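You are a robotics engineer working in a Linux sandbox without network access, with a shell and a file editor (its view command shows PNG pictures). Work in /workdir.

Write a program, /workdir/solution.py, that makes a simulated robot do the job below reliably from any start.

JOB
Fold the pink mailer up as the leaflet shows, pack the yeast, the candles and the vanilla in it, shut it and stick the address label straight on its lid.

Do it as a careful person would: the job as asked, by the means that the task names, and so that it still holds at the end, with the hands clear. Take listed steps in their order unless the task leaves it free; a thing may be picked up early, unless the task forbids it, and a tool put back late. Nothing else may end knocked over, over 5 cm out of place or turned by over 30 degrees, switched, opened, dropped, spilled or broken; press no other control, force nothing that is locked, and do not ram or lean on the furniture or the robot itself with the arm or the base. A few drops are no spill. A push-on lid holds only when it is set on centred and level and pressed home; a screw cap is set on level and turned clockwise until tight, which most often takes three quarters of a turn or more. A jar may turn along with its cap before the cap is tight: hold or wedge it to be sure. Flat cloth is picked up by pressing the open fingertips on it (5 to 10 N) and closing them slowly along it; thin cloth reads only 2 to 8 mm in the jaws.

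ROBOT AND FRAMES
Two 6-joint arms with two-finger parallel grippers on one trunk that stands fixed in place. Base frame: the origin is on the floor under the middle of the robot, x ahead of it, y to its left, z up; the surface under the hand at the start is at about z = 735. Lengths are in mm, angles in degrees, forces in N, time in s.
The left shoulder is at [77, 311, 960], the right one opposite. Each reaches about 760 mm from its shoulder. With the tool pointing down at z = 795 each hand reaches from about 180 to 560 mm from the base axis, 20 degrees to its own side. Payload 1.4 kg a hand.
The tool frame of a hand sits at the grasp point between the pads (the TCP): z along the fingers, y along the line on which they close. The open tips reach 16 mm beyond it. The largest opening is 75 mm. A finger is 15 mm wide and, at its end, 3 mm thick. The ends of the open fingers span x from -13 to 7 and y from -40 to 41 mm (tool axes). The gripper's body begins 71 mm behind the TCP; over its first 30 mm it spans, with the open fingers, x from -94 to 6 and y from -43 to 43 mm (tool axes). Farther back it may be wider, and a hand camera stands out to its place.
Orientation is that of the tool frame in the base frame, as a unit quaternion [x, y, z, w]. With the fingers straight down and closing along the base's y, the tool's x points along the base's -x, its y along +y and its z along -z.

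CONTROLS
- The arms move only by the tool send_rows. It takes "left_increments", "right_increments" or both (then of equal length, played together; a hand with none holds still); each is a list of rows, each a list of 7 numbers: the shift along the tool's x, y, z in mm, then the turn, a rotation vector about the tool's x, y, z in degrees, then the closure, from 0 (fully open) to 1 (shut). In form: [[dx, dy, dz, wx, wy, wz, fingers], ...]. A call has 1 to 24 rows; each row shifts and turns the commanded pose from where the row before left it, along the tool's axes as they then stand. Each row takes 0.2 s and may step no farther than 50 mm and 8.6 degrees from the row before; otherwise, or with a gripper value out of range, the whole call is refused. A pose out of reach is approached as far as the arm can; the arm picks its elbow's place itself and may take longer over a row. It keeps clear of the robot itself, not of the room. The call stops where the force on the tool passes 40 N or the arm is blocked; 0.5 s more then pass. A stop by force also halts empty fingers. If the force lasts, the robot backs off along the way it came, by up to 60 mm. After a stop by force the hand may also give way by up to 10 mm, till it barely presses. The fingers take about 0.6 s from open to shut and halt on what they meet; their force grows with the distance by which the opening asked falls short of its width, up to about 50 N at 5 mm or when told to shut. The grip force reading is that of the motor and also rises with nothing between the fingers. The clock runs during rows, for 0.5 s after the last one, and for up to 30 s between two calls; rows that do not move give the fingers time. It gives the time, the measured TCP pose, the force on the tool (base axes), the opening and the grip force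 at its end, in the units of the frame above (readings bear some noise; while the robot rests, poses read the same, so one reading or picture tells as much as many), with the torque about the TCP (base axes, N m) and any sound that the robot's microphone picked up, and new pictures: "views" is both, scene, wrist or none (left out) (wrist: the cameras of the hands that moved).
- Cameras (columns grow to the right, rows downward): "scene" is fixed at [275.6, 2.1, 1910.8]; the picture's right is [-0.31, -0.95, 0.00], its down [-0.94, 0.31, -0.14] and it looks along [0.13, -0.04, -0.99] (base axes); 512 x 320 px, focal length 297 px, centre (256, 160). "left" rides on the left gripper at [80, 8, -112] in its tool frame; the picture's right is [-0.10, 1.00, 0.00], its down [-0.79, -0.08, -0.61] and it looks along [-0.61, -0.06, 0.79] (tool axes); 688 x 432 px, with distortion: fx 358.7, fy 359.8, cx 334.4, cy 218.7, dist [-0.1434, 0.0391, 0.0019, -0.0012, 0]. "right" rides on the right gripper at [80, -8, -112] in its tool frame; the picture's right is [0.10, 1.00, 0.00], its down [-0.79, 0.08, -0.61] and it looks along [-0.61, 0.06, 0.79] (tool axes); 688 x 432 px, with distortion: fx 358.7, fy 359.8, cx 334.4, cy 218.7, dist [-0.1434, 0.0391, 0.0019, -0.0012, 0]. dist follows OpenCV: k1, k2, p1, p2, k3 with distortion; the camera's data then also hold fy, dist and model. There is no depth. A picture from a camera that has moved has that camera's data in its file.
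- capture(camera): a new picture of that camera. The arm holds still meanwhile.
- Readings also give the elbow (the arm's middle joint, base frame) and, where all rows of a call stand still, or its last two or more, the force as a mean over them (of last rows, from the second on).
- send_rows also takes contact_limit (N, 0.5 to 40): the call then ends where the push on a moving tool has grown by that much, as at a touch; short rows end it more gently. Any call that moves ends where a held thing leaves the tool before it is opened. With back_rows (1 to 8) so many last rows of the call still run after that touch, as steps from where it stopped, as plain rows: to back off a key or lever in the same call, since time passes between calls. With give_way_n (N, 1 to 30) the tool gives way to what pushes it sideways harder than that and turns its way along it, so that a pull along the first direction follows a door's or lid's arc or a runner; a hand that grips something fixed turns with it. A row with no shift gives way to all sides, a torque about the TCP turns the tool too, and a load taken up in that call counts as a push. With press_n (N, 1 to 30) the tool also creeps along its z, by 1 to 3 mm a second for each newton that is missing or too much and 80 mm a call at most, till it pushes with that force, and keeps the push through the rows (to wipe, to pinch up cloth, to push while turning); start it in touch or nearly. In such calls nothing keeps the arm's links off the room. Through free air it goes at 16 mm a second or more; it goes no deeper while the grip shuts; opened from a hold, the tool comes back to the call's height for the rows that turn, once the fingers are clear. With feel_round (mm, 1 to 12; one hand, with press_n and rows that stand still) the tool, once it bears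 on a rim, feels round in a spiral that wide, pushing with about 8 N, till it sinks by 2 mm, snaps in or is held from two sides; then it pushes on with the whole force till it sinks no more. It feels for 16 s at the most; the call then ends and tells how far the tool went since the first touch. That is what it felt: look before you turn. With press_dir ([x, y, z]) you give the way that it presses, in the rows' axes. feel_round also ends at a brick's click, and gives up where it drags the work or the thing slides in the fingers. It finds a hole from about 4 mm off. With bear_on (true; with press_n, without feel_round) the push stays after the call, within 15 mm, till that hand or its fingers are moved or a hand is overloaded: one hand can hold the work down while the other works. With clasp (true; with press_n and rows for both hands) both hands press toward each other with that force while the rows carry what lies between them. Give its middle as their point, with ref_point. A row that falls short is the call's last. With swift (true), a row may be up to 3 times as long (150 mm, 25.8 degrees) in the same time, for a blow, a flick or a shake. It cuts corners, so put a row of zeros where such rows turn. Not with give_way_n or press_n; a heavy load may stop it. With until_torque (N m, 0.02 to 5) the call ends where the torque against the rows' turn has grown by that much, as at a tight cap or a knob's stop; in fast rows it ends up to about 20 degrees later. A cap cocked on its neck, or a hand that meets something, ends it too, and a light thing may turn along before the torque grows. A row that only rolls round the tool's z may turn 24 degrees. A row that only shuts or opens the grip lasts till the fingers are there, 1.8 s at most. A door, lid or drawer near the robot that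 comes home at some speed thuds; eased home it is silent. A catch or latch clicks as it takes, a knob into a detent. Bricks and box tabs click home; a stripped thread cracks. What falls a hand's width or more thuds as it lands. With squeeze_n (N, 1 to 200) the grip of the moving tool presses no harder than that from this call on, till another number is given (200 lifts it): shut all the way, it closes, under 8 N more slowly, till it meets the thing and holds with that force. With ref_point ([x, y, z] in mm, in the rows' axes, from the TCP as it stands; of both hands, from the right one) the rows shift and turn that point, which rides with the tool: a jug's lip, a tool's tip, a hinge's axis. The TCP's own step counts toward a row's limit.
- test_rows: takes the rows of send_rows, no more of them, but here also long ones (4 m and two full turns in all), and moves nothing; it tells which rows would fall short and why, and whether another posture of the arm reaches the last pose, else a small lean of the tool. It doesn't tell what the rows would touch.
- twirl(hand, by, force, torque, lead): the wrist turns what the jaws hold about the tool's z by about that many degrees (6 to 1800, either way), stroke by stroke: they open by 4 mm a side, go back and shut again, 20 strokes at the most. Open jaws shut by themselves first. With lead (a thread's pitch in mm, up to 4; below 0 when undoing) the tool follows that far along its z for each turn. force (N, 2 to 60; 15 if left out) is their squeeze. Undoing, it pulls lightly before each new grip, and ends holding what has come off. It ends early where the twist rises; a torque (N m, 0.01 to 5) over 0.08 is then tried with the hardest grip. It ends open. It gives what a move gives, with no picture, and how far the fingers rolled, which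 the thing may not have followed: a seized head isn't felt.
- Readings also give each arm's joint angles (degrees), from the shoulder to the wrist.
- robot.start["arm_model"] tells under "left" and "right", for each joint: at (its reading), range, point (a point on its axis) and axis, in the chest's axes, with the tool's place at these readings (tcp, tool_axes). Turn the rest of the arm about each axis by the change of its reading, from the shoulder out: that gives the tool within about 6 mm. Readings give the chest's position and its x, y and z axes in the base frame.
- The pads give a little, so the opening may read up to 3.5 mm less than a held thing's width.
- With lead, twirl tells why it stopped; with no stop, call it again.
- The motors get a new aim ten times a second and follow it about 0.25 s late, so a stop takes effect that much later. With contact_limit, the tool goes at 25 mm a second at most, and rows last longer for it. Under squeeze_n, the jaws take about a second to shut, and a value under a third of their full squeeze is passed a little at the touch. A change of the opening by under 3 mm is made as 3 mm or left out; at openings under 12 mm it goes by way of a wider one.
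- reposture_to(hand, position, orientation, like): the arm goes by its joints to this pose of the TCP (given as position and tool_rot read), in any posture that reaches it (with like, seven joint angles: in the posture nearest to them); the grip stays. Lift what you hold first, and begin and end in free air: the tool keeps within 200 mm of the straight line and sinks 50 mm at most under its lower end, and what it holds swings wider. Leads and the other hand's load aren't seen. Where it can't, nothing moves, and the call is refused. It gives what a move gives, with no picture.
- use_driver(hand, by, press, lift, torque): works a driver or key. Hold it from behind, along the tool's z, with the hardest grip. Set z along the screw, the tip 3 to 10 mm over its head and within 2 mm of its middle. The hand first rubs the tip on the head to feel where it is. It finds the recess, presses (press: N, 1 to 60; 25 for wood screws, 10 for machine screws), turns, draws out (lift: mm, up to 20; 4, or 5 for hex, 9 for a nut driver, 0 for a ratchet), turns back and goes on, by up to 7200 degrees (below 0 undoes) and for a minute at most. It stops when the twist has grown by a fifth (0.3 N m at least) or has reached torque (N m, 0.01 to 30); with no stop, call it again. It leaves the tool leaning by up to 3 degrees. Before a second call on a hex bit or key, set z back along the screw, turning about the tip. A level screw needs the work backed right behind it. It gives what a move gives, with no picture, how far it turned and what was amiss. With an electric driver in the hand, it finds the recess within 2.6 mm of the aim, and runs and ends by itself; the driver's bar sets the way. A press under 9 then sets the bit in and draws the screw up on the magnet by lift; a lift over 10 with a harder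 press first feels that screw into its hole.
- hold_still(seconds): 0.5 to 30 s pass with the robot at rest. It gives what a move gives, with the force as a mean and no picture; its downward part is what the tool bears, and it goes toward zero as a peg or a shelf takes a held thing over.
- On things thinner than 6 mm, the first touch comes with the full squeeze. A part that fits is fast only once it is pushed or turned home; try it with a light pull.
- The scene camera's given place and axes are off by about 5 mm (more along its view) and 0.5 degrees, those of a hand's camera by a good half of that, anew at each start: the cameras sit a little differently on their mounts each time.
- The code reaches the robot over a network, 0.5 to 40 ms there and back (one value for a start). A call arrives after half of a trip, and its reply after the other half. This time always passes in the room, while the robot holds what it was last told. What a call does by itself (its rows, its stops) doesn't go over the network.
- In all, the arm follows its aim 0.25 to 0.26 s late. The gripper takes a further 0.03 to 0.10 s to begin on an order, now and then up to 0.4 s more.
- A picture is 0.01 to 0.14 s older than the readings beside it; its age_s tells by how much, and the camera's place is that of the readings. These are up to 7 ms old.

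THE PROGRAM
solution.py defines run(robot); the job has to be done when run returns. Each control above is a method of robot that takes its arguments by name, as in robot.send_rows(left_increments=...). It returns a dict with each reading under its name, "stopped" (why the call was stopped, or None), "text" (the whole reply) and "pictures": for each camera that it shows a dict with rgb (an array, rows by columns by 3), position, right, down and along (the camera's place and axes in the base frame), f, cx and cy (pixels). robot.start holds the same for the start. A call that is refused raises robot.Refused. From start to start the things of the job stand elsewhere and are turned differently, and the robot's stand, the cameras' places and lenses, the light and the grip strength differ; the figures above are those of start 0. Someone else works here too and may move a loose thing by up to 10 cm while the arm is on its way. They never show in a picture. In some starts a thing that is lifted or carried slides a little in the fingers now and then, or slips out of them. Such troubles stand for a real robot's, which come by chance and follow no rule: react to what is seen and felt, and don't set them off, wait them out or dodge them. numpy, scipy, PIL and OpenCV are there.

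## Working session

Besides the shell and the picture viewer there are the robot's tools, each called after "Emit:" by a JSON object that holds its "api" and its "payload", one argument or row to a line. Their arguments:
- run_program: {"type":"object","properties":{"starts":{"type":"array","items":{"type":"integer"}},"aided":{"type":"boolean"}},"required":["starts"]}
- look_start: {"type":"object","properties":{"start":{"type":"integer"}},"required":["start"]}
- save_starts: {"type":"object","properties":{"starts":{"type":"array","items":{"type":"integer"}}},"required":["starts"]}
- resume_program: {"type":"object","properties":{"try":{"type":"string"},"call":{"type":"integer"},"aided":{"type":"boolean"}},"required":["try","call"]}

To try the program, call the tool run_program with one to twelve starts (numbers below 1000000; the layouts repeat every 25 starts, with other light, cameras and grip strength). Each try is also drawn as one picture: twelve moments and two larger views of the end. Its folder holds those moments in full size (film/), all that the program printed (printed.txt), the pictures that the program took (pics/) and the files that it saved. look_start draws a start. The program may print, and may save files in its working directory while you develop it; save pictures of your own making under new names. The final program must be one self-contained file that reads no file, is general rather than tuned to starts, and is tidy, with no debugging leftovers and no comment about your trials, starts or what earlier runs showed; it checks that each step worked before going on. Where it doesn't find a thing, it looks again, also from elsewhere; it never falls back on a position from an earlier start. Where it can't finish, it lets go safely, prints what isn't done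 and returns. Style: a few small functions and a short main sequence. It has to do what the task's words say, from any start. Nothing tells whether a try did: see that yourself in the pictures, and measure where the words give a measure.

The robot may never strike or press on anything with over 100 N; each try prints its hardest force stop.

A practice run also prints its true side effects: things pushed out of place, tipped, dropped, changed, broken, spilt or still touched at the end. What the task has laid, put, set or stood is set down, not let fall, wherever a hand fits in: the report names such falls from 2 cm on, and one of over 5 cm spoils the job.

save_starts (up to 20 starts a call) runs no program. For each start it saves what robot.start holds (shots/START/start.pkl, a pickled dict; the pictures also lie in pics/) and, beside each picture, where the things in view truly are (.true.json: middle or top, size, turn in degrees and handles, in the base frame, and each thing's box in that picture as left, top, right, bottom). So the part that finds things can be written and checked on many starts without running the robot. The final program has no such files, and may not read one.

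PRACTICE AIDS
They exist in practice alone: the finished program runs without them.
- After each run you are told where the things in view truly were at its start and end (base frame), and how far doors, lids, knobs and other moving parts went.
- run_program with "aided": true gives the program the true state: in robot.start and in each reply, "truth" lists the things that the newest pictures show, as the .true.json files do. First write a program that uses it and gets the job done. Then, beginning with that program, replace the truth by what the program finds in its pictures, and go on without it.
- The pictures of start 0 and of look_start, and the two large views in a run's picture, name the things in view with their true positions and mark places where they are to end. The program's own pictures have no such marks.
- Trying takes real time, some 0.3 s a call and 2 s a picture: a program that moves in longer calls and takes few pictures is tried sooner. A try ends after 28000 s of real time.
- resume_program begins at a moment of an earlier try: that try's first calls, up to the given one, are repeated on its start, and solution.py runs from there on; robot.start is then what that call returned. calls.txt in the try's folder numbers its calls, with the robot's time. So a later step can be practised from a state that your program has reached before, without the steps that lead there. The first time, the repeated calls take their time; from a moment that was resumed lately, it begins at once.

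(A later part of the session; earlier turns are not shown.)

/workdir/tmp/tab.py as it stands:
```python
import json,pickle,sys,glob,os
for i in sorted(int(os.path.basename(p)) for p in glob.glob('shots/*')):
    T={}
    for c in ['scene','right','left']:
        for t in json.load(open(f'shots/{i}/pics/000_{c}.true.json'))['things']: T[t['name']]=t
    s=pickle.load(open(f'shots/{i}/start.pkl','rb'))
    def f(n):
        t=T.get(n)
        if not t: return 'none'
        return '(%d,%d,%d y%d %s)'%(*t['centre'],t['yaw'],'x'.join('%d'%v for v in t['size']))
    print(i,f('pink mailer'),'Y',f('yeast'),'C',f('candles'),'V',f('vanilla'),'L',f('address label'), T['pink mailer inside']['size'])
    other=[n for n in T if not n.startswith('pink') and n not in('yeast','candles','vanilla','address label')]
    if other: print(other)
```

View /workdir/tmp/a.png

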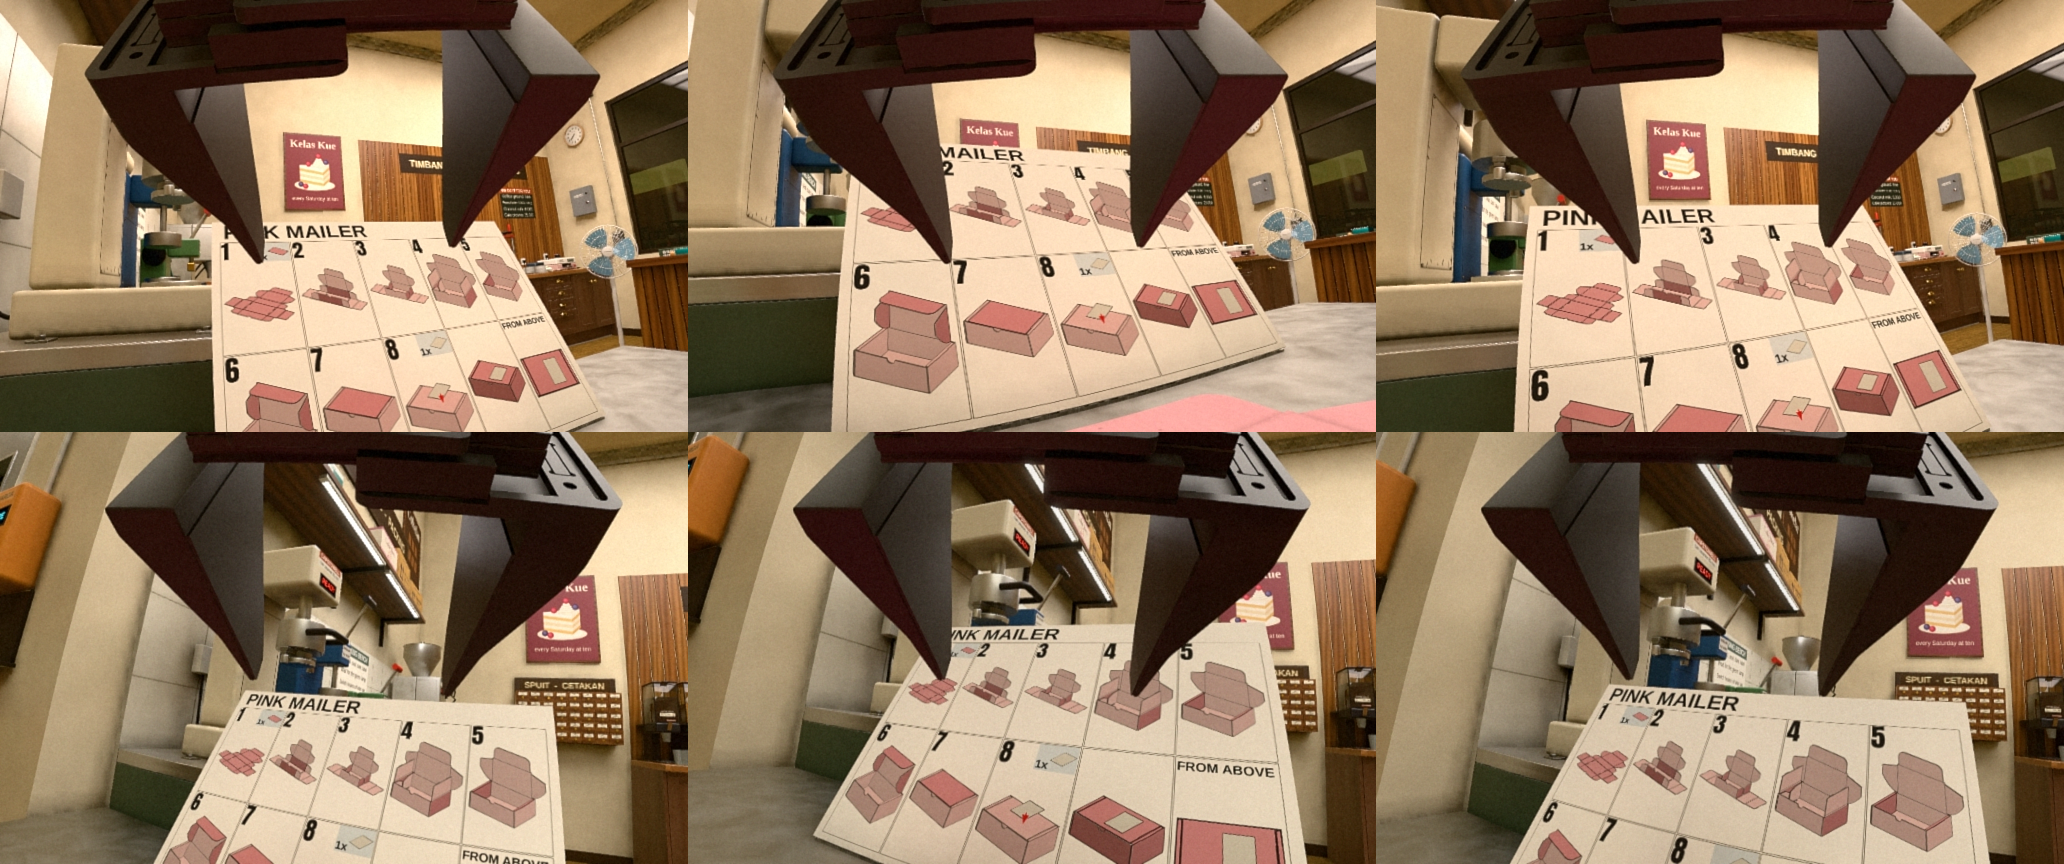

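```bash
cd /workdir; python3 - <<'E'
import cv2,numpy as np
d='runs/004_start17/pics/'
a=cv2.imread(d+'009_left.png')[::-1,::-1]
b=cv2.imread(d+'019_right.png')[::-1,::-1]
c=cv2.imread(d+'011_left.png')[::-1,::-1]
e=cv2.imread(d+'017_right.png')[::-1,::-1]
f=lambda im,w:cv2.resize(im,(w,int(im.shape[0]*w/im.shape[1])),interpolation=cv2.INTER_CUBIC)
cv2.imwrite('tmp/a.png',np.vstack([np.hstack([f(c[225:345,150:430],1000)[:420],f(b[270:400,370:610],800)[:420]]),f(a[240:410,150:600],1800)]))
ims=[cv2.imread(d+n+'.png')[::-1,::-1] for n in ['021_right','024_right']]
cv2.imwrite('tmp/b.png',f(np.hstack(ims),2000))
E
```

```text
(no output)
```

View /workdir/tmp/a.png

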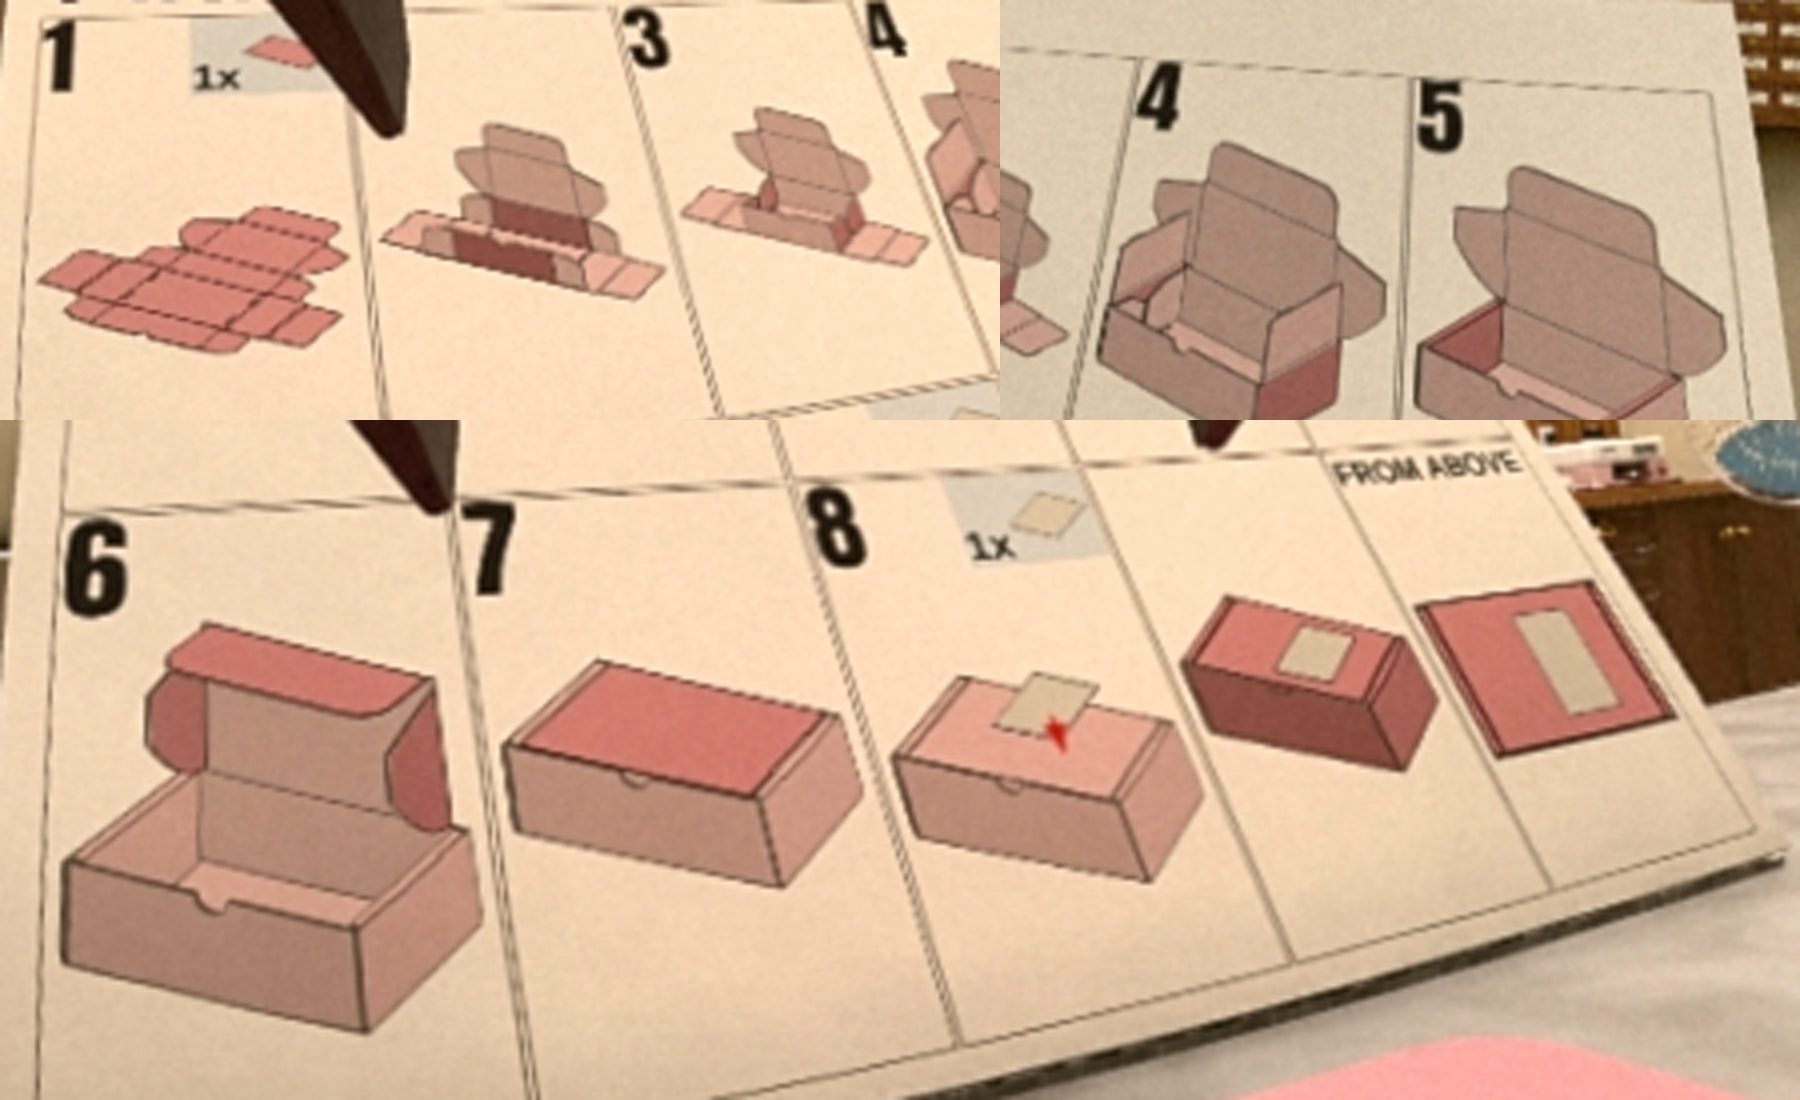

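View /workdir/tmp/b.png

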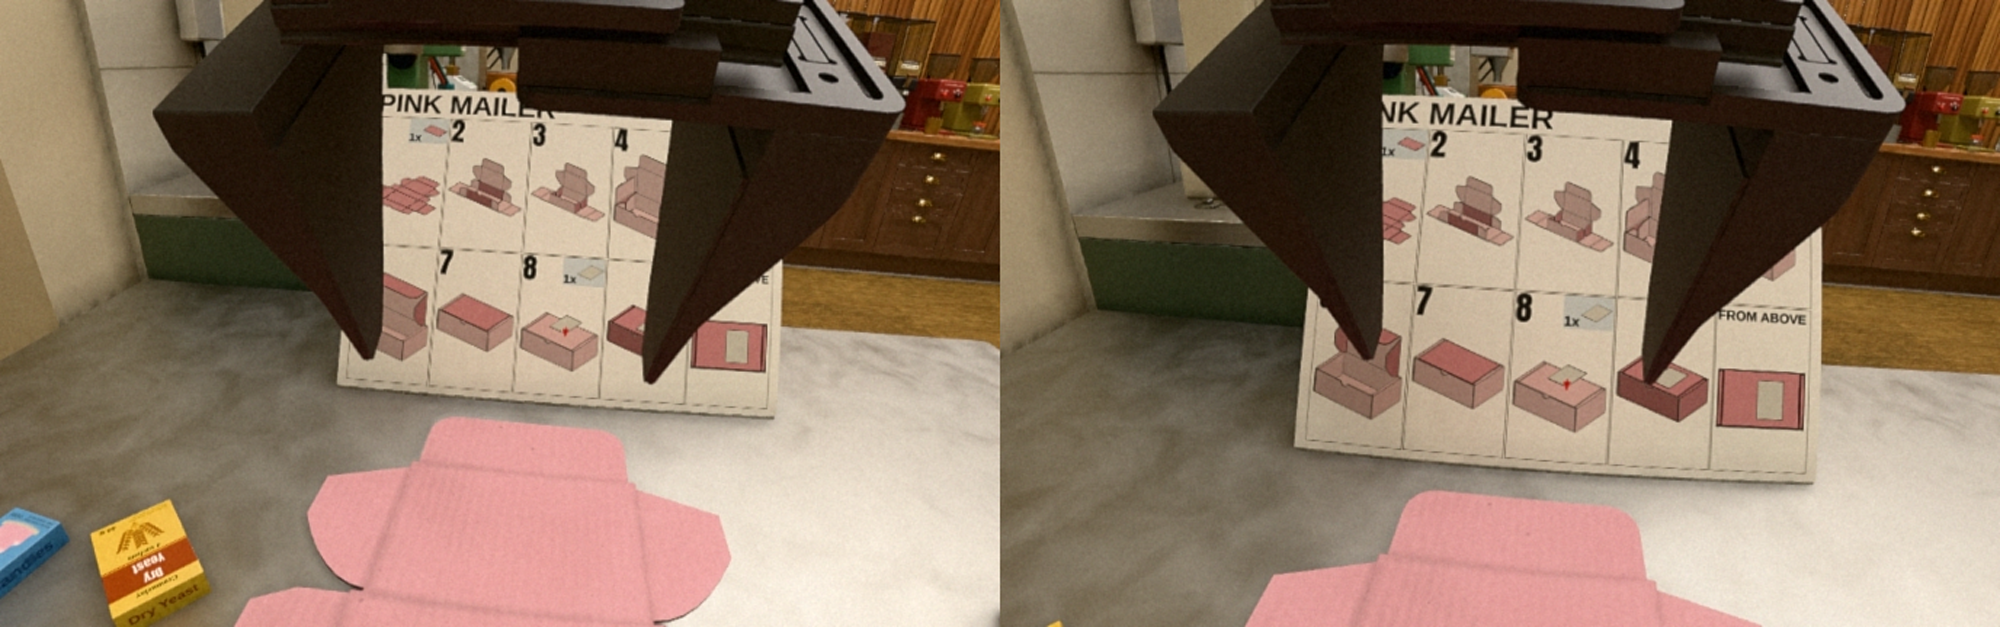

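```bash
cd /workdir; python3 -c "import mujoco" ; python3 -c "import matplotlib" ; which gcc g++; cat > dev/dv.py <<'E'
import cv2,numpy as np,json
def load(path):
    c=json.load(open(path+'.json')); c={k:(np.array(v) if isinstance(v,list) else v) for k,v in c.items()}
    c['rgb']=cv2.imread(path+'.png')[:,:,::-1].copy(); return c
def truth(i):
    T={}
    for c in ['scene','right','left']:
        for t in json.load(open(f'/workdir/shots/{i}/pics/000_{c}.true.json'))['things']: T[t['name']]=t
    return T
def proj(c,P):
    P=P-c['position']; z=P@c['along']; x=P@c['right']/z; y=P@c['down']/z
    if 'dist' in c:
        k1,k2,p1,p2,k3=c['dist']; r=x*x+y*y; s=1+k1*r+k2*r*r
        x,y=x*s+2*p1*x*y+p2*(r+2*x*x), y*s+p1*(r+2*y*y)+2*p2*x*y
    return np.stack([c['cx']+c['f']*x,c['cy']+c.get('fy',c['f'])*y],-1)
E
python3 - <<'E'
import sys; sys.path.insert(0,'dev')
from dv import *
ims=[]
for i in range(25):
    m=truth(i)['pink mailer']; a=np.radians(m['yaw']+90)
    for h in ['left','right']:
        c=load(f'shots/{i}/pics/000_{h}')
        r=c['rgb'].astype(int); pk=((r[...,0]-r[...,1]>35)&(r[...,2]>r[...,1]-15)).mean()
        if pk<0.17: continue
        X,Y=np.meshgrid(np.arange(330,-150,-1.5),np.arange(260,-260,-1.5),indexing='ij')
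        P=np.stack([m['centre'][0]+X*np.cos(a)-Y*np.sin(a),m['centre'][1]+X*np.sin(a)+Y*np.cos(a),X*0+738],-1)
        uv=proj(c,P).astype('f4'); o=cv2.remap(c['rgb'][:,:,::-1].copy(),uv[...,0],uv[...,1],cv2.INTER_CUBIC)
        for x,y in [(61.5,98),(61.5,-98),(-61.5,98),(-61.5,-98)]: cv2.circle(o,(int((260-y)/1.5),int((330-x)/1.5)),3,(0,255,0),-1)
        cv2.putText(o,f'{i}{h}',(5,25),0,0.8,(0,255,255),2); ims.append(o)
print(len(ims)); ims=(ims+[ims[0]*0]*15)[:15]
cv2.imwrite('tmp/a.png',np.vstack([np.hstack(ims[r*5:r*5+5]) for r in range(3)]))
E
```

```text
32Traceback (most recent call last):
  File "<string>", line 1, in <module>
    import matplotlib
ModuleNotFoundError: No module named 'matplotlib'
which: no gcc in (/usr/local/sbin:/usr/local/bin:/usr/sbin:/usr/bin:/sbin:/bin)
which: no g++ in (/usr/local/sbin:/usr/local/bin:/usr/sbin:/usr/bin:/sbin:/bin)
```

View /workdir/tmp/a.png

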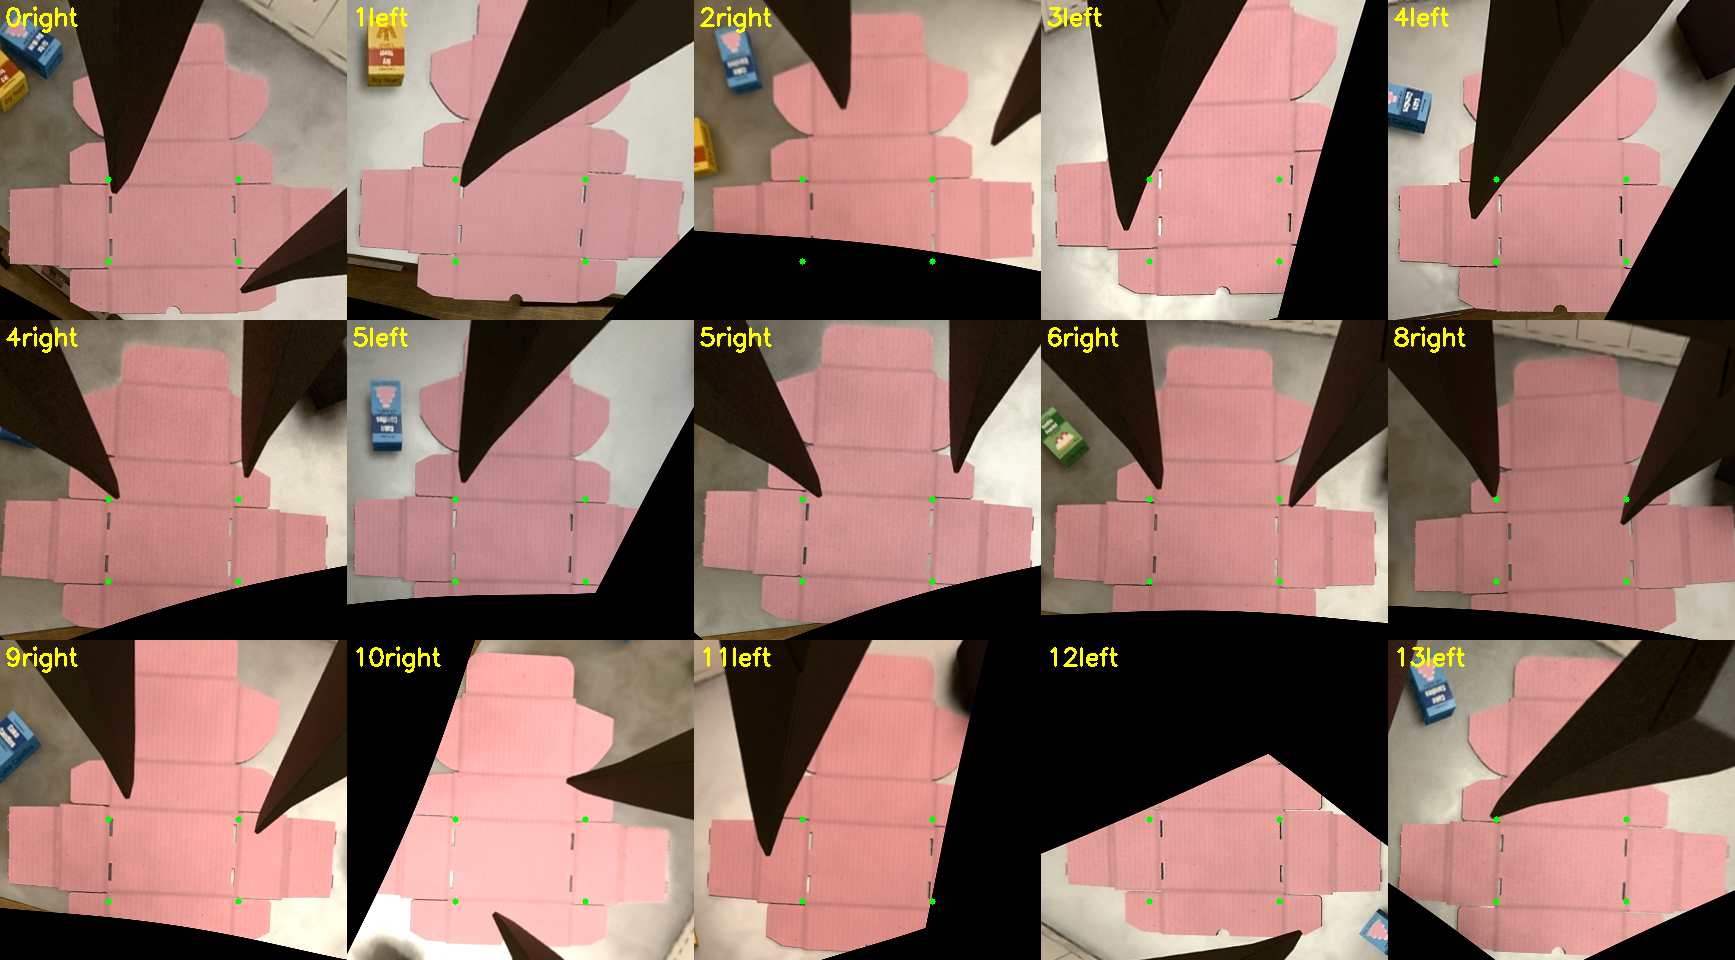

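```bash
cd /workdir; python3 -c "import mujoco; print(mujoco.__version__)"; cat > tmp/outline.py <<'E'
import sys; sys.path.insert(0,'dev')
from dv import *
from scipy.optimize import least_squares
from scipy.spatial.transform import Rotation as Rot
half=[(-130.5,0),(-130.5,95),(-118,149),(-64,149),(-62,98),(-61.5,167),(-59,174),(-59,241),(59,241),(59,174),(61.5,167),(62,98),(64,149),(118,149),(130.5,95),(131,88),(142,115),(165,136),(195,149),(228,142),(248,88),(251,80),(295,80),(308,66),(308,0)]
poly=np.array(half+[(x,-y) for x,y in half[::-1][1:-1]])
res=1.0
X,Y=np.meshgrid(np.arange(330,-150,-res),np.arange(260,-260,-res),indexing='ij')
def pink(r):
    r=r.astype('f4'); return np.clip(((r[...,0]-r[...,1])/(r[...,0]+20)-0.06)/0.16,0,1)*(r[...,0]>110)*(r[...,2]>0.8*r[...,1])
ref=np.zeros(X.shape,'f4'); cv2.fillPoly(ref,[np.int32(np.stack([(260-poly[:,1])/res,(330-poly[:,0])/res],1))],1)
views=[]
for i in range(25):
    m=truth(i)['pink mailer']; a=np.radians(m['yaw']+90)
    for h in ['left','right']:
        c=load(f'shots/{i}/pics/000_{h}'); pk=pink(c['rgb'])
        if pk.mean()<0.17: continue
        valid=cv2.erode((cv2.GaussianBlur(c['rgb'],(0,0),1).max(2)>75).astype('u1'),np.ones((7,7))).astype('f4')
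        R=Rot.from_euler('z',-a).as_matrix()
        c['position']=R@(c['position']-np.r_[m['centre'][:2],738])
        for k in('right','down','along'): c[k]=R@c[k]
        views.append([c,pk,valid,np.zeros(6)])
def cam(c,d):
    c=dict(c); R=Rot.from_rotvec(d[3:]/300).as_matrix(); c['position']=c['position']+d[:3]
    for k in('right','down','along'): c[k]=R@c[k]
    return c
P=np.stack([X,Y,X*0],-1)
def warp(c,d,im,s=1):
    uv=proj(cam(c,d),P[::s,::s]).astype('f4'); return cv2.remap(im,uv[...,0],uv[...,1],cv2.INTER_LINEAR)
for it,sg in enumerate([10,4,2,1.5]):
    acc=np.zeros(X.shape+(3,)); w=np.zeros(X.shape); ap=np.zeros(X.shape)
    rb=cv2.GaussianBlur(ref,(0,0),sg)[::3,::3]
    for v in views:
        c,pk,valid,d=v; pb=cv2.GaussianBlur(pk*valid,(0,0),sg*0.9)/(cv2.GaussianBlur(valid,(0,0),sg*0.9)+1e-3)
        for _ in range(5):
            W=warp(c,d,valid,3)>0.99
            f=lambda d:(warp(c,d,pb,3)-rb)[W]
            r=f(d); J=np.stack([(f(d+e*.5)-f(d-e*.5)) for e in np.eye(6)],1)
            d=d-np.linalg.solve(J.T@J+np.eye(6)*0.02,J.T@r+0.02*d*np.r_[1,1,1,0,0,0])
        v[3]=d; W=warp(c,d,valid)>0.99
        im=warp(c,d,c['rgb'].astype('f4')); im*=np.array([220,140,140])/np.median(im[W&(ref>.9)],axis=0)
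        acc+=im*W[...,None]; w+=W; ap+=warp(c,d,pk)*W
        if it==3: print(d[:3].round(1),np.degrees(d[3:]/300).round(1))
    ref=(ap/(w+1e-6)).astype('f4'); ref=(ref+ref[:,::-1])/2 if it<3 else ref
o=np.clip((acc/(w[...,None]+1e-6)-np.array([220,140,140]))*2.0+np.array([200,140,140]),0,255).astype('u1')[:,:,::-1]
o=cv2.resize(o,None,fx=3,fy=3,interpolation=cv2.INTER_CUBIC)
for x in range(-150,330,10): cv2.line(o,(0,int((330-x)*3+1)),(14 if x%50 else 1560,int((330-x)*3+1)),(255,0,0),1)
for y in range(-250,260,10): cv2.line(o,(int((260-y)*3+1),0),(int((260-y)*3+1),14 if y%50 else 1440),(255,0,0),1)
cv2.imwrite('tmp/a.png',o[:,:860]); np.save('tmp/ref.npy',ref); np.save('tmp/avg.npy',acc/(w[...,None]+1e-6))
cn=max(cv2.findContours((cv2.resize(ref,None,fx=4,fy=4)>0.5).astype('u1'),cv2.RETR_EXTERNAL,cv2.CHAIN_APPROX_NONE)[0],key=len)
ap=(cv2.approxPolyDP(cn,3,True)[:,0]+.5)/4-.5
print([(round(float(330-v),1),round(float(260-u),1)) for u,v in ap if u<262])
E
python3 tmp/outline.py
```

```text
3.10.0
[ 4.8 -0.9 -9.8] [-0.2 -1.1 -0.2]
[4.9 2.1 3.8] [-0.9  3.3  1.6]
[7.3 6.1 1.4] [ 0.2  0.9 -0.7]
[ 1.8 -1.7  1. ] [ 1.7  2.8 -0.5]
[ 3.6 -0.3 -2.1] [-0.5 -0.3  0.5]
[ 0.2  3.2 -1.2] [-2.3 -1.6  1.8]
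[5.9 6.  2.8] [-2.6  1.6  0.7]
[ 3.2 -1.7 -5.5] [-0.2  0.2  3. ]
[-2.4  2.5 -2.9] [-0.6 -1.6  1.1]
[-1.2  0.9 -3. ] [ 2.5 -2.6 -1.2]
[ 7.1 -2.7  2.1] [-0.8  3.   2.3]
[ 2.2 -1.3  0.1] [-0.8  1.3  2.1]
[ 7.3 -3.1  0.6] [-0.6  1.1  2.5]
[-2.6  5.1 -0.6] [ 1.5 -0.  -1.3]
[ 3.4  3.3 -1.9] [0.8 1.8 1.1]
[ 3.  -6.3  0.3] [0.5 0.6 2.1]
[ 9.4 -8.3  3.9] [-1.2  4.4  3.7]
[ 2.4 -8.6 -1.5] [1.  0.  2.5]
[11.7  7.  -1. ] [-3.4  0.9 -1.2]
[-5.3 -1.9 -2.4] [ 0.6 -3.   1.9]
[ 7.4 -1.5  0.9] [ 2.2  0.7 -3.5]
[ 8.3 -4.8 -3.6] [2.  2.  1.5]
[ 1.4  1.8 -0.9] [ 0.2 -0.8 -1.3]
[17.7  2.7 -3.9] [-5.4  3.  -4.6]
[ 7.1  3.5 -0.7] [ 1.   0.9 -4.6]
[-0.5  7.5  1.8] [ 0.3 -0.4 -2.3]
[-9.5  3.7 -6. ] [ 1.4 -3.6 -2.5]
[19.7  2.2  3.3] [3.2 6.6 0. ]
[-6.7  3.6 -6.7] [ 1.  -3.3  1.4]
[ 9.7 -0.  -4.8] [1.1 0.2 2.4]
[7.  6.6 5.6] [-0.9  4.  -4.1]
[ 6.   3.1 -9.3] [ 0.9 -1.4 -1.2]
[ 9.5 -7.5  1.7] [1.1 3.2 1.7]
[(307.9, 68.9), (302.4, 76.4), (293.1, 81.4), (285.6, 82.6), (250.9, 82.6), (246.1, 87.1), (241.9, 88.6), (239.4, 92.4), (221.1, 144.6), (217.9, 146.6), (183.1, 146.9), (175.4, 143.1), (156.1, 129.1), (146.9, 120.1), (137.9, 108.6), (130.9, 93.9), (127.6, 97.1), (125.4, 127.4), (111.6, 151.4), (108.4, 152.4), (69.1, 152.1), (63.9, 149.4), (63.1, 164.9), (58.6, 169.9), (56.4, 236.6), (54.9, 239.9), (45.1, 240.6), (41.6, 242.9), (24.1, 243.1), (17.6, 240.4), (-18.4, 240.6), (-22.4, 243.1), (-39.9, 243.4), (-45.6, 240.9), (-54.6, 240.1), (-56.4, 231.6), (-58.6, 171.1), (-62.9, 164.9), (-62.9, 148.9), (-63.9, 148.4), (-69.9, 152.4), (-111.1, 151.9), (-113.6, 149.4), (-125.9, 126.4), (-127.6, 98.1), (-129.9, 93.4), (-129.9, 13.4), (-128.6, 10.9), (-124.1, 9.1), (-121.1, 6.1), (-119.1, -0.1), (310.1, 56.1)]
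```

View /workdir/tmp/a.png

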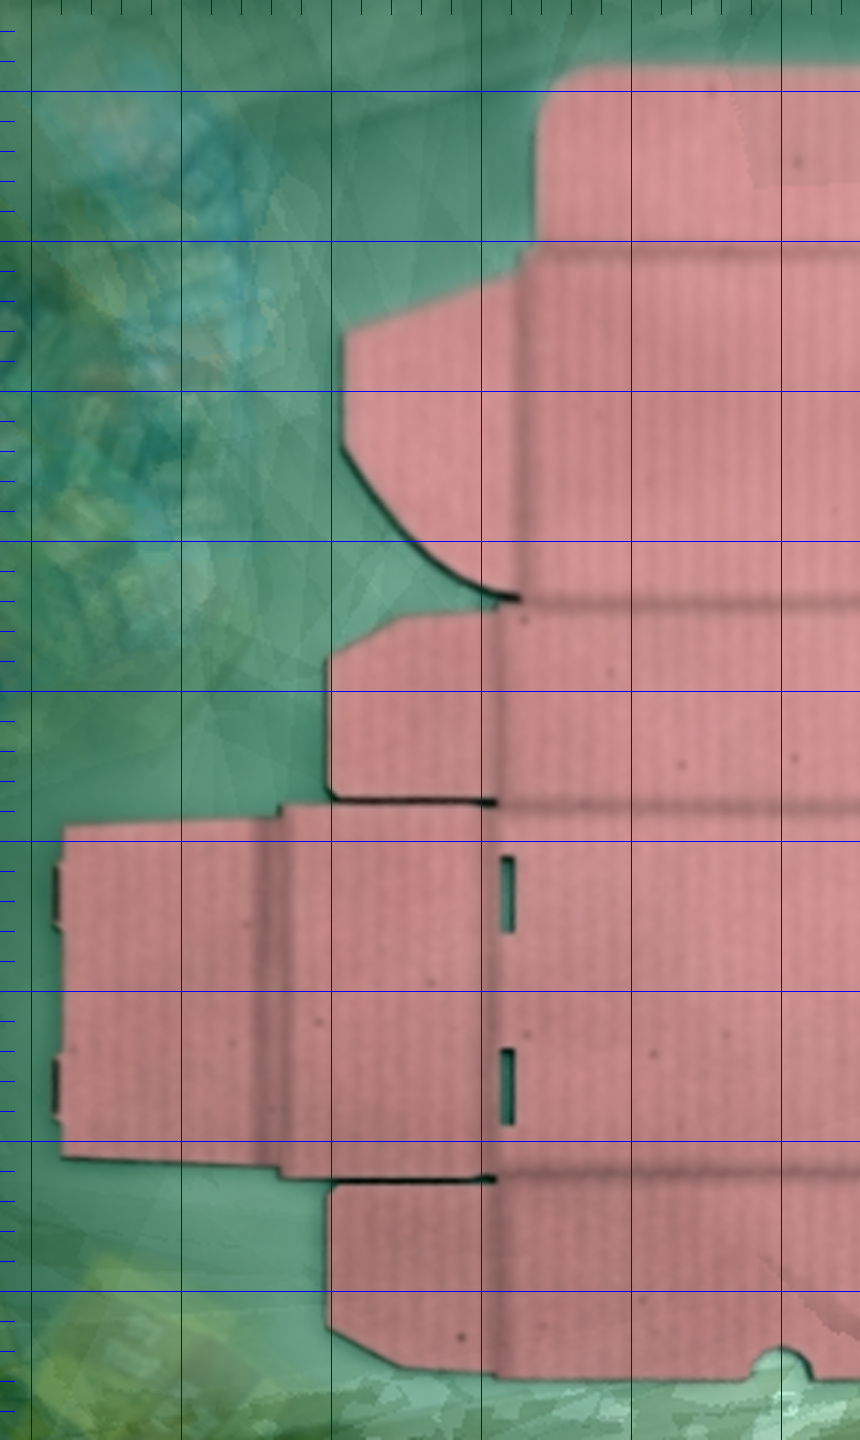

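```bash
cd /workdir
cat > dev/kin.py <<'E'
import numpy as np, cv2, math
from scipy.spatial.transform import Rotation as Rot
np.set_printoptions(precision=1, suppress=True, linewidth=200)
def unit(v):
    v=np.asarray(v,float); return v/np.linalg.norm(v)
def frame(z,y=None,x=None):
    z=unit(z)
    if y is not None:
        y=unit(np.asarray(y,float)-z*np.dot(z,y)); x=np.cross(y,z)
    else:
        x=unit(np.asarray(x,float)-z*np.dot(z,x)); y=np.cross(z,x)
    return np.stack([x,y,z],1)
def rot(v): return cv2.Rodrigues(np.asarray(v,float))[0]
def rvec(R): return Rot.from_matrix(R).as_rotvec()
def rz(a): return rot([0,0,math.radians(a)])
def ry(a): return rot([0,math.radians(a),0])
def rx(a): return rot([math.radians(a),0,0])
DOWN=frame([0,0,-1],[0,1,0])
J=[0,1,3,4,5,6]
class Chain:
    def __init__(s,m,chest=(0,0,960)):
        s.q0=np.array(m['at'])[J]; s.lim=np.array(m['range'])[J]
        s.pt=np.array(m['point'])[J]+chest; s.ax=np.array([unit(m['axis'][j]) for j in J])
        s.p=np.array(m['tcp'])+chest; s.R=Rot.from_matrix(np.array(m['tool_axes']).T).as_matrix()
    def fk(s,q):
        R=np.eye(3); t=np.zeros(3); pts=[]; axs=[]
        for a,c,d in zip(s.ax,s.pt,np.radians(q-s.q0)):
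            pts.append(R@c+t); axs.append(R@a); Q=R@rot(a*d); t=pts[-1]-Q@c; R=Q
        return R@s.p+t,R@s.R,np.array(pts),np.array(axs)
    def ik(s,p,R,q=None,margin=2):
        q=s.q0.copy() if q is None else np.array(q,float)
        for _ in range(60):
            pc,Rc,pts,axs=s.fk(q)
            e=np.r_[p-pc,200*rvec(R@Rc.T)]
            if np.linalg.norm(e)<0.2: break
            Jm=np.hstack([np.cross(axs,pc-pts),200*axs]).T
            d=np.degrees(np.linalg.solve(Jm.T@Jm+np.eye(6)*30,Jm.T@e))
            q=np.clip(q+d*min(1,25/np.abs(d).max()),s.lim[:,0]+margin,s.lim[:,1]-margin)
        return q,np.linalg.norm(e)
E
cat > dev/e2.py <<'E'
import pickle
def run(robot):
    last=robot.start; log=[]
    rng=np.random.default_rng(1)
    c=[t for t in last['truth'] if t['name']=='pink mailer'][0]['centre']
    def go(h,p,R,views='none'):
        nonlocal last
        p0=np.array(last[h+'_position']); R0=Rot.from_quat(last[h+'_tool_rot']).as_matrix()
        rv=rvec(R0.T@R); n=max(1,math.ceil(np.linalg.norm(p-p0)/40),math.ceil(np.degrees(np.linalg.norm(rv))/8))
        rows=[[*map(float,(R0@rot(rv*i/n)).T@(p-p0)/n),*map(float,np.degrees(rv)/n),0.] for i in range(n)]+[[0]*7]*2
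        for i in range(0,len(rows),24): last=robot.send_rows(**{h+'_increments':rows[i:i+24]},views=views if i+24>=len(rows) else 'none')
    for h,sg in(('left',1),('right',-1)):
        go(h,np.array([300,sg*450,950.]),DOWN)
    for h,sg in(('left',1),('right',-1)):
        ch=Chain(robot.start['arm_model'][h]); n=0
        while n<22:
            p=np.array([c[0]+rng.uniform(-130,130),c[1]+rng.uniform(-130,130)+sg*50,rng.uniform(820,950)])
            R=rz(rng.uniform(-120,120))@rx(rng.uniform(-35,35))@ry(rng.uniform(-25,35))@DOWN
            q,e=ch.ik(p,R,margin=6)
            cam=p+R@[80,0,-112]; d=R@unit([-.3,0,.95]); hit=cam+d*(738-cam[2])/d[2]
            if e>1 or np.linalg.norm(hit[:2]-c[:2]-[40,0])>90: continue
            p0=np.array(last[h+'_position']); R0=Rot.from_quat(last[h+'_tool_rot']).as_matrix(); rv=rvec(R0.T@R)
            q=np.array(last[h+'_joint angles'])[J]; ok=True
            for s in np.linspace(0,1,8):
                q,e=ch.ik(p0+(p-p0)*s,R0@rot(rv*s),q); ok&=e<1
            if not ok: continue
            go(h,p,R,'wrist'); n+=1
            log.append((h,p,R,{k:v for k,v in last.items() if k!='truth'}))
        go(h,np.array([300,sg*450,950.]),DOWN)
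    pickle.dump((dict(robot.start),log),open('cal.pkl','wb'))
E
cat dev/kin.py dev/e2.py > solution.py
```

```text
(no output)
```

Emit:
{"api": "run_program", "payload": {
  "starts": [17,1],
  "aided": true
}}

```text
start 17: the program ran to its end; ended at 164 s after 49 calls; force stops 0; side effects: none; picture: runs/005_start17/film.png
truly, at the start (base frame, mm): pink mailer middle [386.0, -38.0, 736.0], turned -91.0 degrees; yeast middle [507.0, 184.0, 745.0], turned 140.0 degrees; pink mailer inside top [390.0, -38.0, 738.0], turned -91.0 degrees; candles middle [479.0, 285.0, 744.0], turned 82.0 degrees; vanilla middle [474.0, 392.0, 744.0], turned 102.0 degrees; address label middle [432.0, -404.0, 810.0], turned -98.0 degrees; pink mailer left inner wall middle [389.0, 170.0, 736.0], turned to 0.0 degrees (shut 90.0, open 0.0); pink mailer left wall top middle [388.0, 133.0, 736.0], turned to 0.0 degrees (shut 90.0, open 0.0); pink mailer left outer wall middle [388.0, 95.0, 736.0], turned to 0.0 degrees (shut 90.0, open 0.0); pink mailer left front ear middle [293.0, 86.0, 736.0], turned to -0.0 degrees (shut 90.0, open 0.0); pink mailer left back ear middle [482.0, 83.0, 736.0], turned to 0.0 degrees (shut 90.0, open 0.0); label feeder middle [472.0, -409.0, 772.0], turned -98.0 degrees; pink mailer left lid wing middle [578.0, 72.0, 736.0], turned to 0.0 degrees (shut 90.0, open 0.0); pink mailer front wall middle [290.0, -37.0, 736.0], turned to 0.0 degrees (shut 90.0, open 0.0); pink mailer back wall middle [482.0, -40.0, 736.0], turned to -0.0 degrees (shut 90.0, open 0.0); pink mailer right inner wall middle [383.0, -246.0, 736.0], turned to 0.0 degrees (shut 90.0, open 0.0)
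truly, at the end (base frame, mm): pink mailer middle [386.0, -38.0, 736.0], turned -91.0 degrees; yeast middle [507.0, 184.0, 745.0], turned 140.0 degrees; pink mailer inside top [390.0, -38.0, 738.0], turned -91.0 degrees; candles middle [479.0, 285.0, 744.0], turned 82.0 degrees; vanilla middle [474.0, 392.0, 744.0], turned 102.0 degrees; address label middle [432.0, -404.0, 810.0], turned -98.0 degrees; label feeder middle [472.0, -409.0, 772.0], turned -98.0 degrees; pink mailer right inner wall middle [383.0, -246.0, 736.0], turned to 0.0 degrees (shut 90.0, open 0.0); pink mailer right wall top middle [383.0, -209.0, 736.0], turned to 0.0 degrees (shut 90.0, open 0.0); pink mailer left inner wall middle [389.0, 170.0, 736.0], turned to 0.0 degrees (shut 90.0, open 0.0); pink mailer right outer wall middle [384.0, -171.0, 736.0], turned to 0.0 degrees (shut 90.0, open 0.0); pink mailer right front ear middle [289.0, -159.0, 736.0], turned to -0.0 degrees (shut 90.0, open 0.0); pink mailer left wall top middle [388.0, 133.0, 736.0], turned to 0.0 degrees (shut 90.0, open 0.0); pink mailer right back ear middle [479.0, -162.0, 736.0], turned to 0.0 degrees (shut 90.0, open 0.0); pink mailer left front ear middle [293.0, 86.0, 736.0], turned to -0.0 degrees (shut 90.0, open 0.0); pink mailer left outer wall middle [388.0, 95.0, 736.0], turned to 0.0 degrees (shut 90.0, open 0.0)
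truly, parts that move: pink mailer left inner wall turns from 90 (shut) to 0 (open) degrees: 0 at the start, 0 to 0 on the way, 0 at the end; pink mailer left wall top turns from 90 (shut) to 0 (open) degrees: 0 at the start, 0 to 0 on the way, 0 at the end; pink mailer left outer wall turns from 90 (shut) to 0 (open) degrees: 0 at the start, 0 to 0 on the way, 0 at the end; pink mailer left front ear turns from 90 (shut) to 0 (open) degrees: -0 at the start, -0 to -0 on the way, -0 at the end; pink mailer left back ear turns from 90 (shut) to 0 (open) degrees: 0 at the start, 0 to 0 on the way, 0 at the end; pink mailer left lid wing turns from 90 (shut) to 0 (open) degrees: 0 at the start, 0 to 0 on the way, 0 at the end; pink mailer front wall turns from 90 (shut) to 0 (open) degrees: 0 at the start, 0 to 0 on the way, 0 at the end; pink mailer back wall turns from 90 (shut) to 0 (open) degrees: -0 at the start, -0 to -0 on the way, -0 at the end

start 1: the program ran to its end; ended at 162 s after 49 calls; force stops 0; side effects: none; picture: runs/005_start1/film.png
truly, at the start (base frame, mm): pink mailer middle [391.0, -69.0, 736.0], turned -83.0 degrees; yeast middle [578.0, 170.0, 745.0], turned 99.0 degrees; pink mailer inside top [395.0, -68.0, 738.0], turned -83.0 degrees; candles middle [449.0, 262.0, 744.0], turned 11.0 degrees; vanilla middle [396.0, 413.0, 744.0], turned -90.0 degrees; address label middle [490.0, -453.0, 810.0], turned -80.0 degrees; pink mailer left inner wall middle [367.0, 138.0, 736.0], turned to 0.0 degrees (shut 90.0, open 0.0); pink mailer left wall top middle [372.0, 101.0, 736.0], turned to 0.0 degrees (shut 90.0, open 0.0); pink mailer left front ear middle [283.0, 42.0, 736.0], turned to -0.0 degrees (shut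 90.0, open 0.0); pink mailer left outer wall middle [376.0, 63.0, 736.0], turned to 0.0 degrees (shut 90.0, open 0.0); pink mailer left back ear middle [471.0, 64.0, 736.0], turned to 0.0 degrees (shut 90.0, open 0.0); pink mailer right inner wall middle [415.0, -276.0, 736.0], turned to 0.0 degrees (shut 90.0, open 0.0); label feeder middle [530.0, -446.0, 772.0], turned -80.0 degrees; pink mailer front wall middle [296.0, -80.0, 736.0], turned to 0.0 degrees (shut 90.0, open 0.0); pink mailer right front ear middle [311.0, -202.0, 736.0], turned to -0.0 degrees (shut 90.0, open 0.0); pink mailer right wall top middle [411.0, -239.0, 736.0], turned to 0.0 degrees (shut 90.0, open 0.0)
truly, at the end (base frame, mm): pink mailer middle [391.0, -69.0, 736.0], turned -83.0 degrees; yeast middle [578.0, 170.0, 745.0], turned 99.0 degrees; pink mailer inside top [395.0, -68.0, 738.0], turned -83.0 degrees; candles middle [449.0, 262.0, 744.0], turned 11.0 degrees; vanilla middle [396.0, 413.0, 744.0], turned -90.0 degrees; address label middle [490.0, -453.0, 810.0], turned -80.0 degrees; pink mailer right inner wall middle [415.0, -276.0, 736.0], turned to 0.0 degrees (shut 90.0, open 0.0); label feeder middle [530.0, -446.0, 772.0], turned -80.0 degrees; pink mailer right wall top middle [411.0, -239.0, 736.0], turned to 0.0 degrees (shut 90.0, open 0.0); pink mailer right front ear middle [311.0, -202.0, 736.0], turned to -0.0 degrees (shut 90.0, open 0.0); pink mailer right outer wall middle [407.0, -201.0, 736.0], turned to 0.0 degrees (shut 90.0, open 0.0); pink mailer left inner wall middle [367.0, 138.0, 736.0], turned to 0.0 degrees (shut 90.0, open 0.0); pink mailer right back ear middle [500.0, -180.0, 736.0], turned to 0.0 degrees (shut 90.0, open 0.0); pink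 mailer left wall top middle [372.0, 101.0, 736.0], turned to 0.0 degrees (shut 90.0, open 0.0); pink mailer front wall middle [296.0, -80.0, 736.0], turned to 0.0 degrees (shut 90.0, open 0.0); pink mailer left outer wall middle [376.0, 63.0, 736.0], turned to 0.0 degrees (shut 90.0, open 0.0)
truly, parts that move: pink mailer left inner wall turns from 90 (shut) to 0 (open) degrees: 0 at the start, 0 to 0 on the way, 0 at the end; pink mailer left wall top turns from 90 (shut) to 0 (open) degrees: 0 at the start, 0 to 0 on the way, 0 at the end; pink mailer left front ear turns from 90 (shut) to 0 (open) degrees: -0 at the start, -0 to -0 on the way, -0 at the end; pink mailer left outer wall turns from 90 (shut) to 0 (open) degrees: 0 at the start, 0 to 0 on the way, 0 at the end; pink mailer left back ear turns from 90 (shut) to 0 (open) degrees: 0 at the start, 0 to 0 on the way, 0 at the end; pink mailer right inner wall turns from 90 (shut) to 0 (open) degrees: 0 at the start, 0 to 0 on the way, 0 at the end; pink mailer front wall turns from 90 (shut) to 0 (open) degrees: 0 at the start, 0 to 0 on the way, 0 at the end; pink mailer right front ear turns from 90 (shut) to 0 (open) degrees: -0 at the start, -0 to -0 on the way, -0 at the end
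```

```bash
cd /workdir; ls runs runs/*/cal.pkl
```

```text
runs/005_start1/cal.pkl
runs/005_start17/cal.pkl

runs:
002_start1
004_start17
005_start1
005_start17
```

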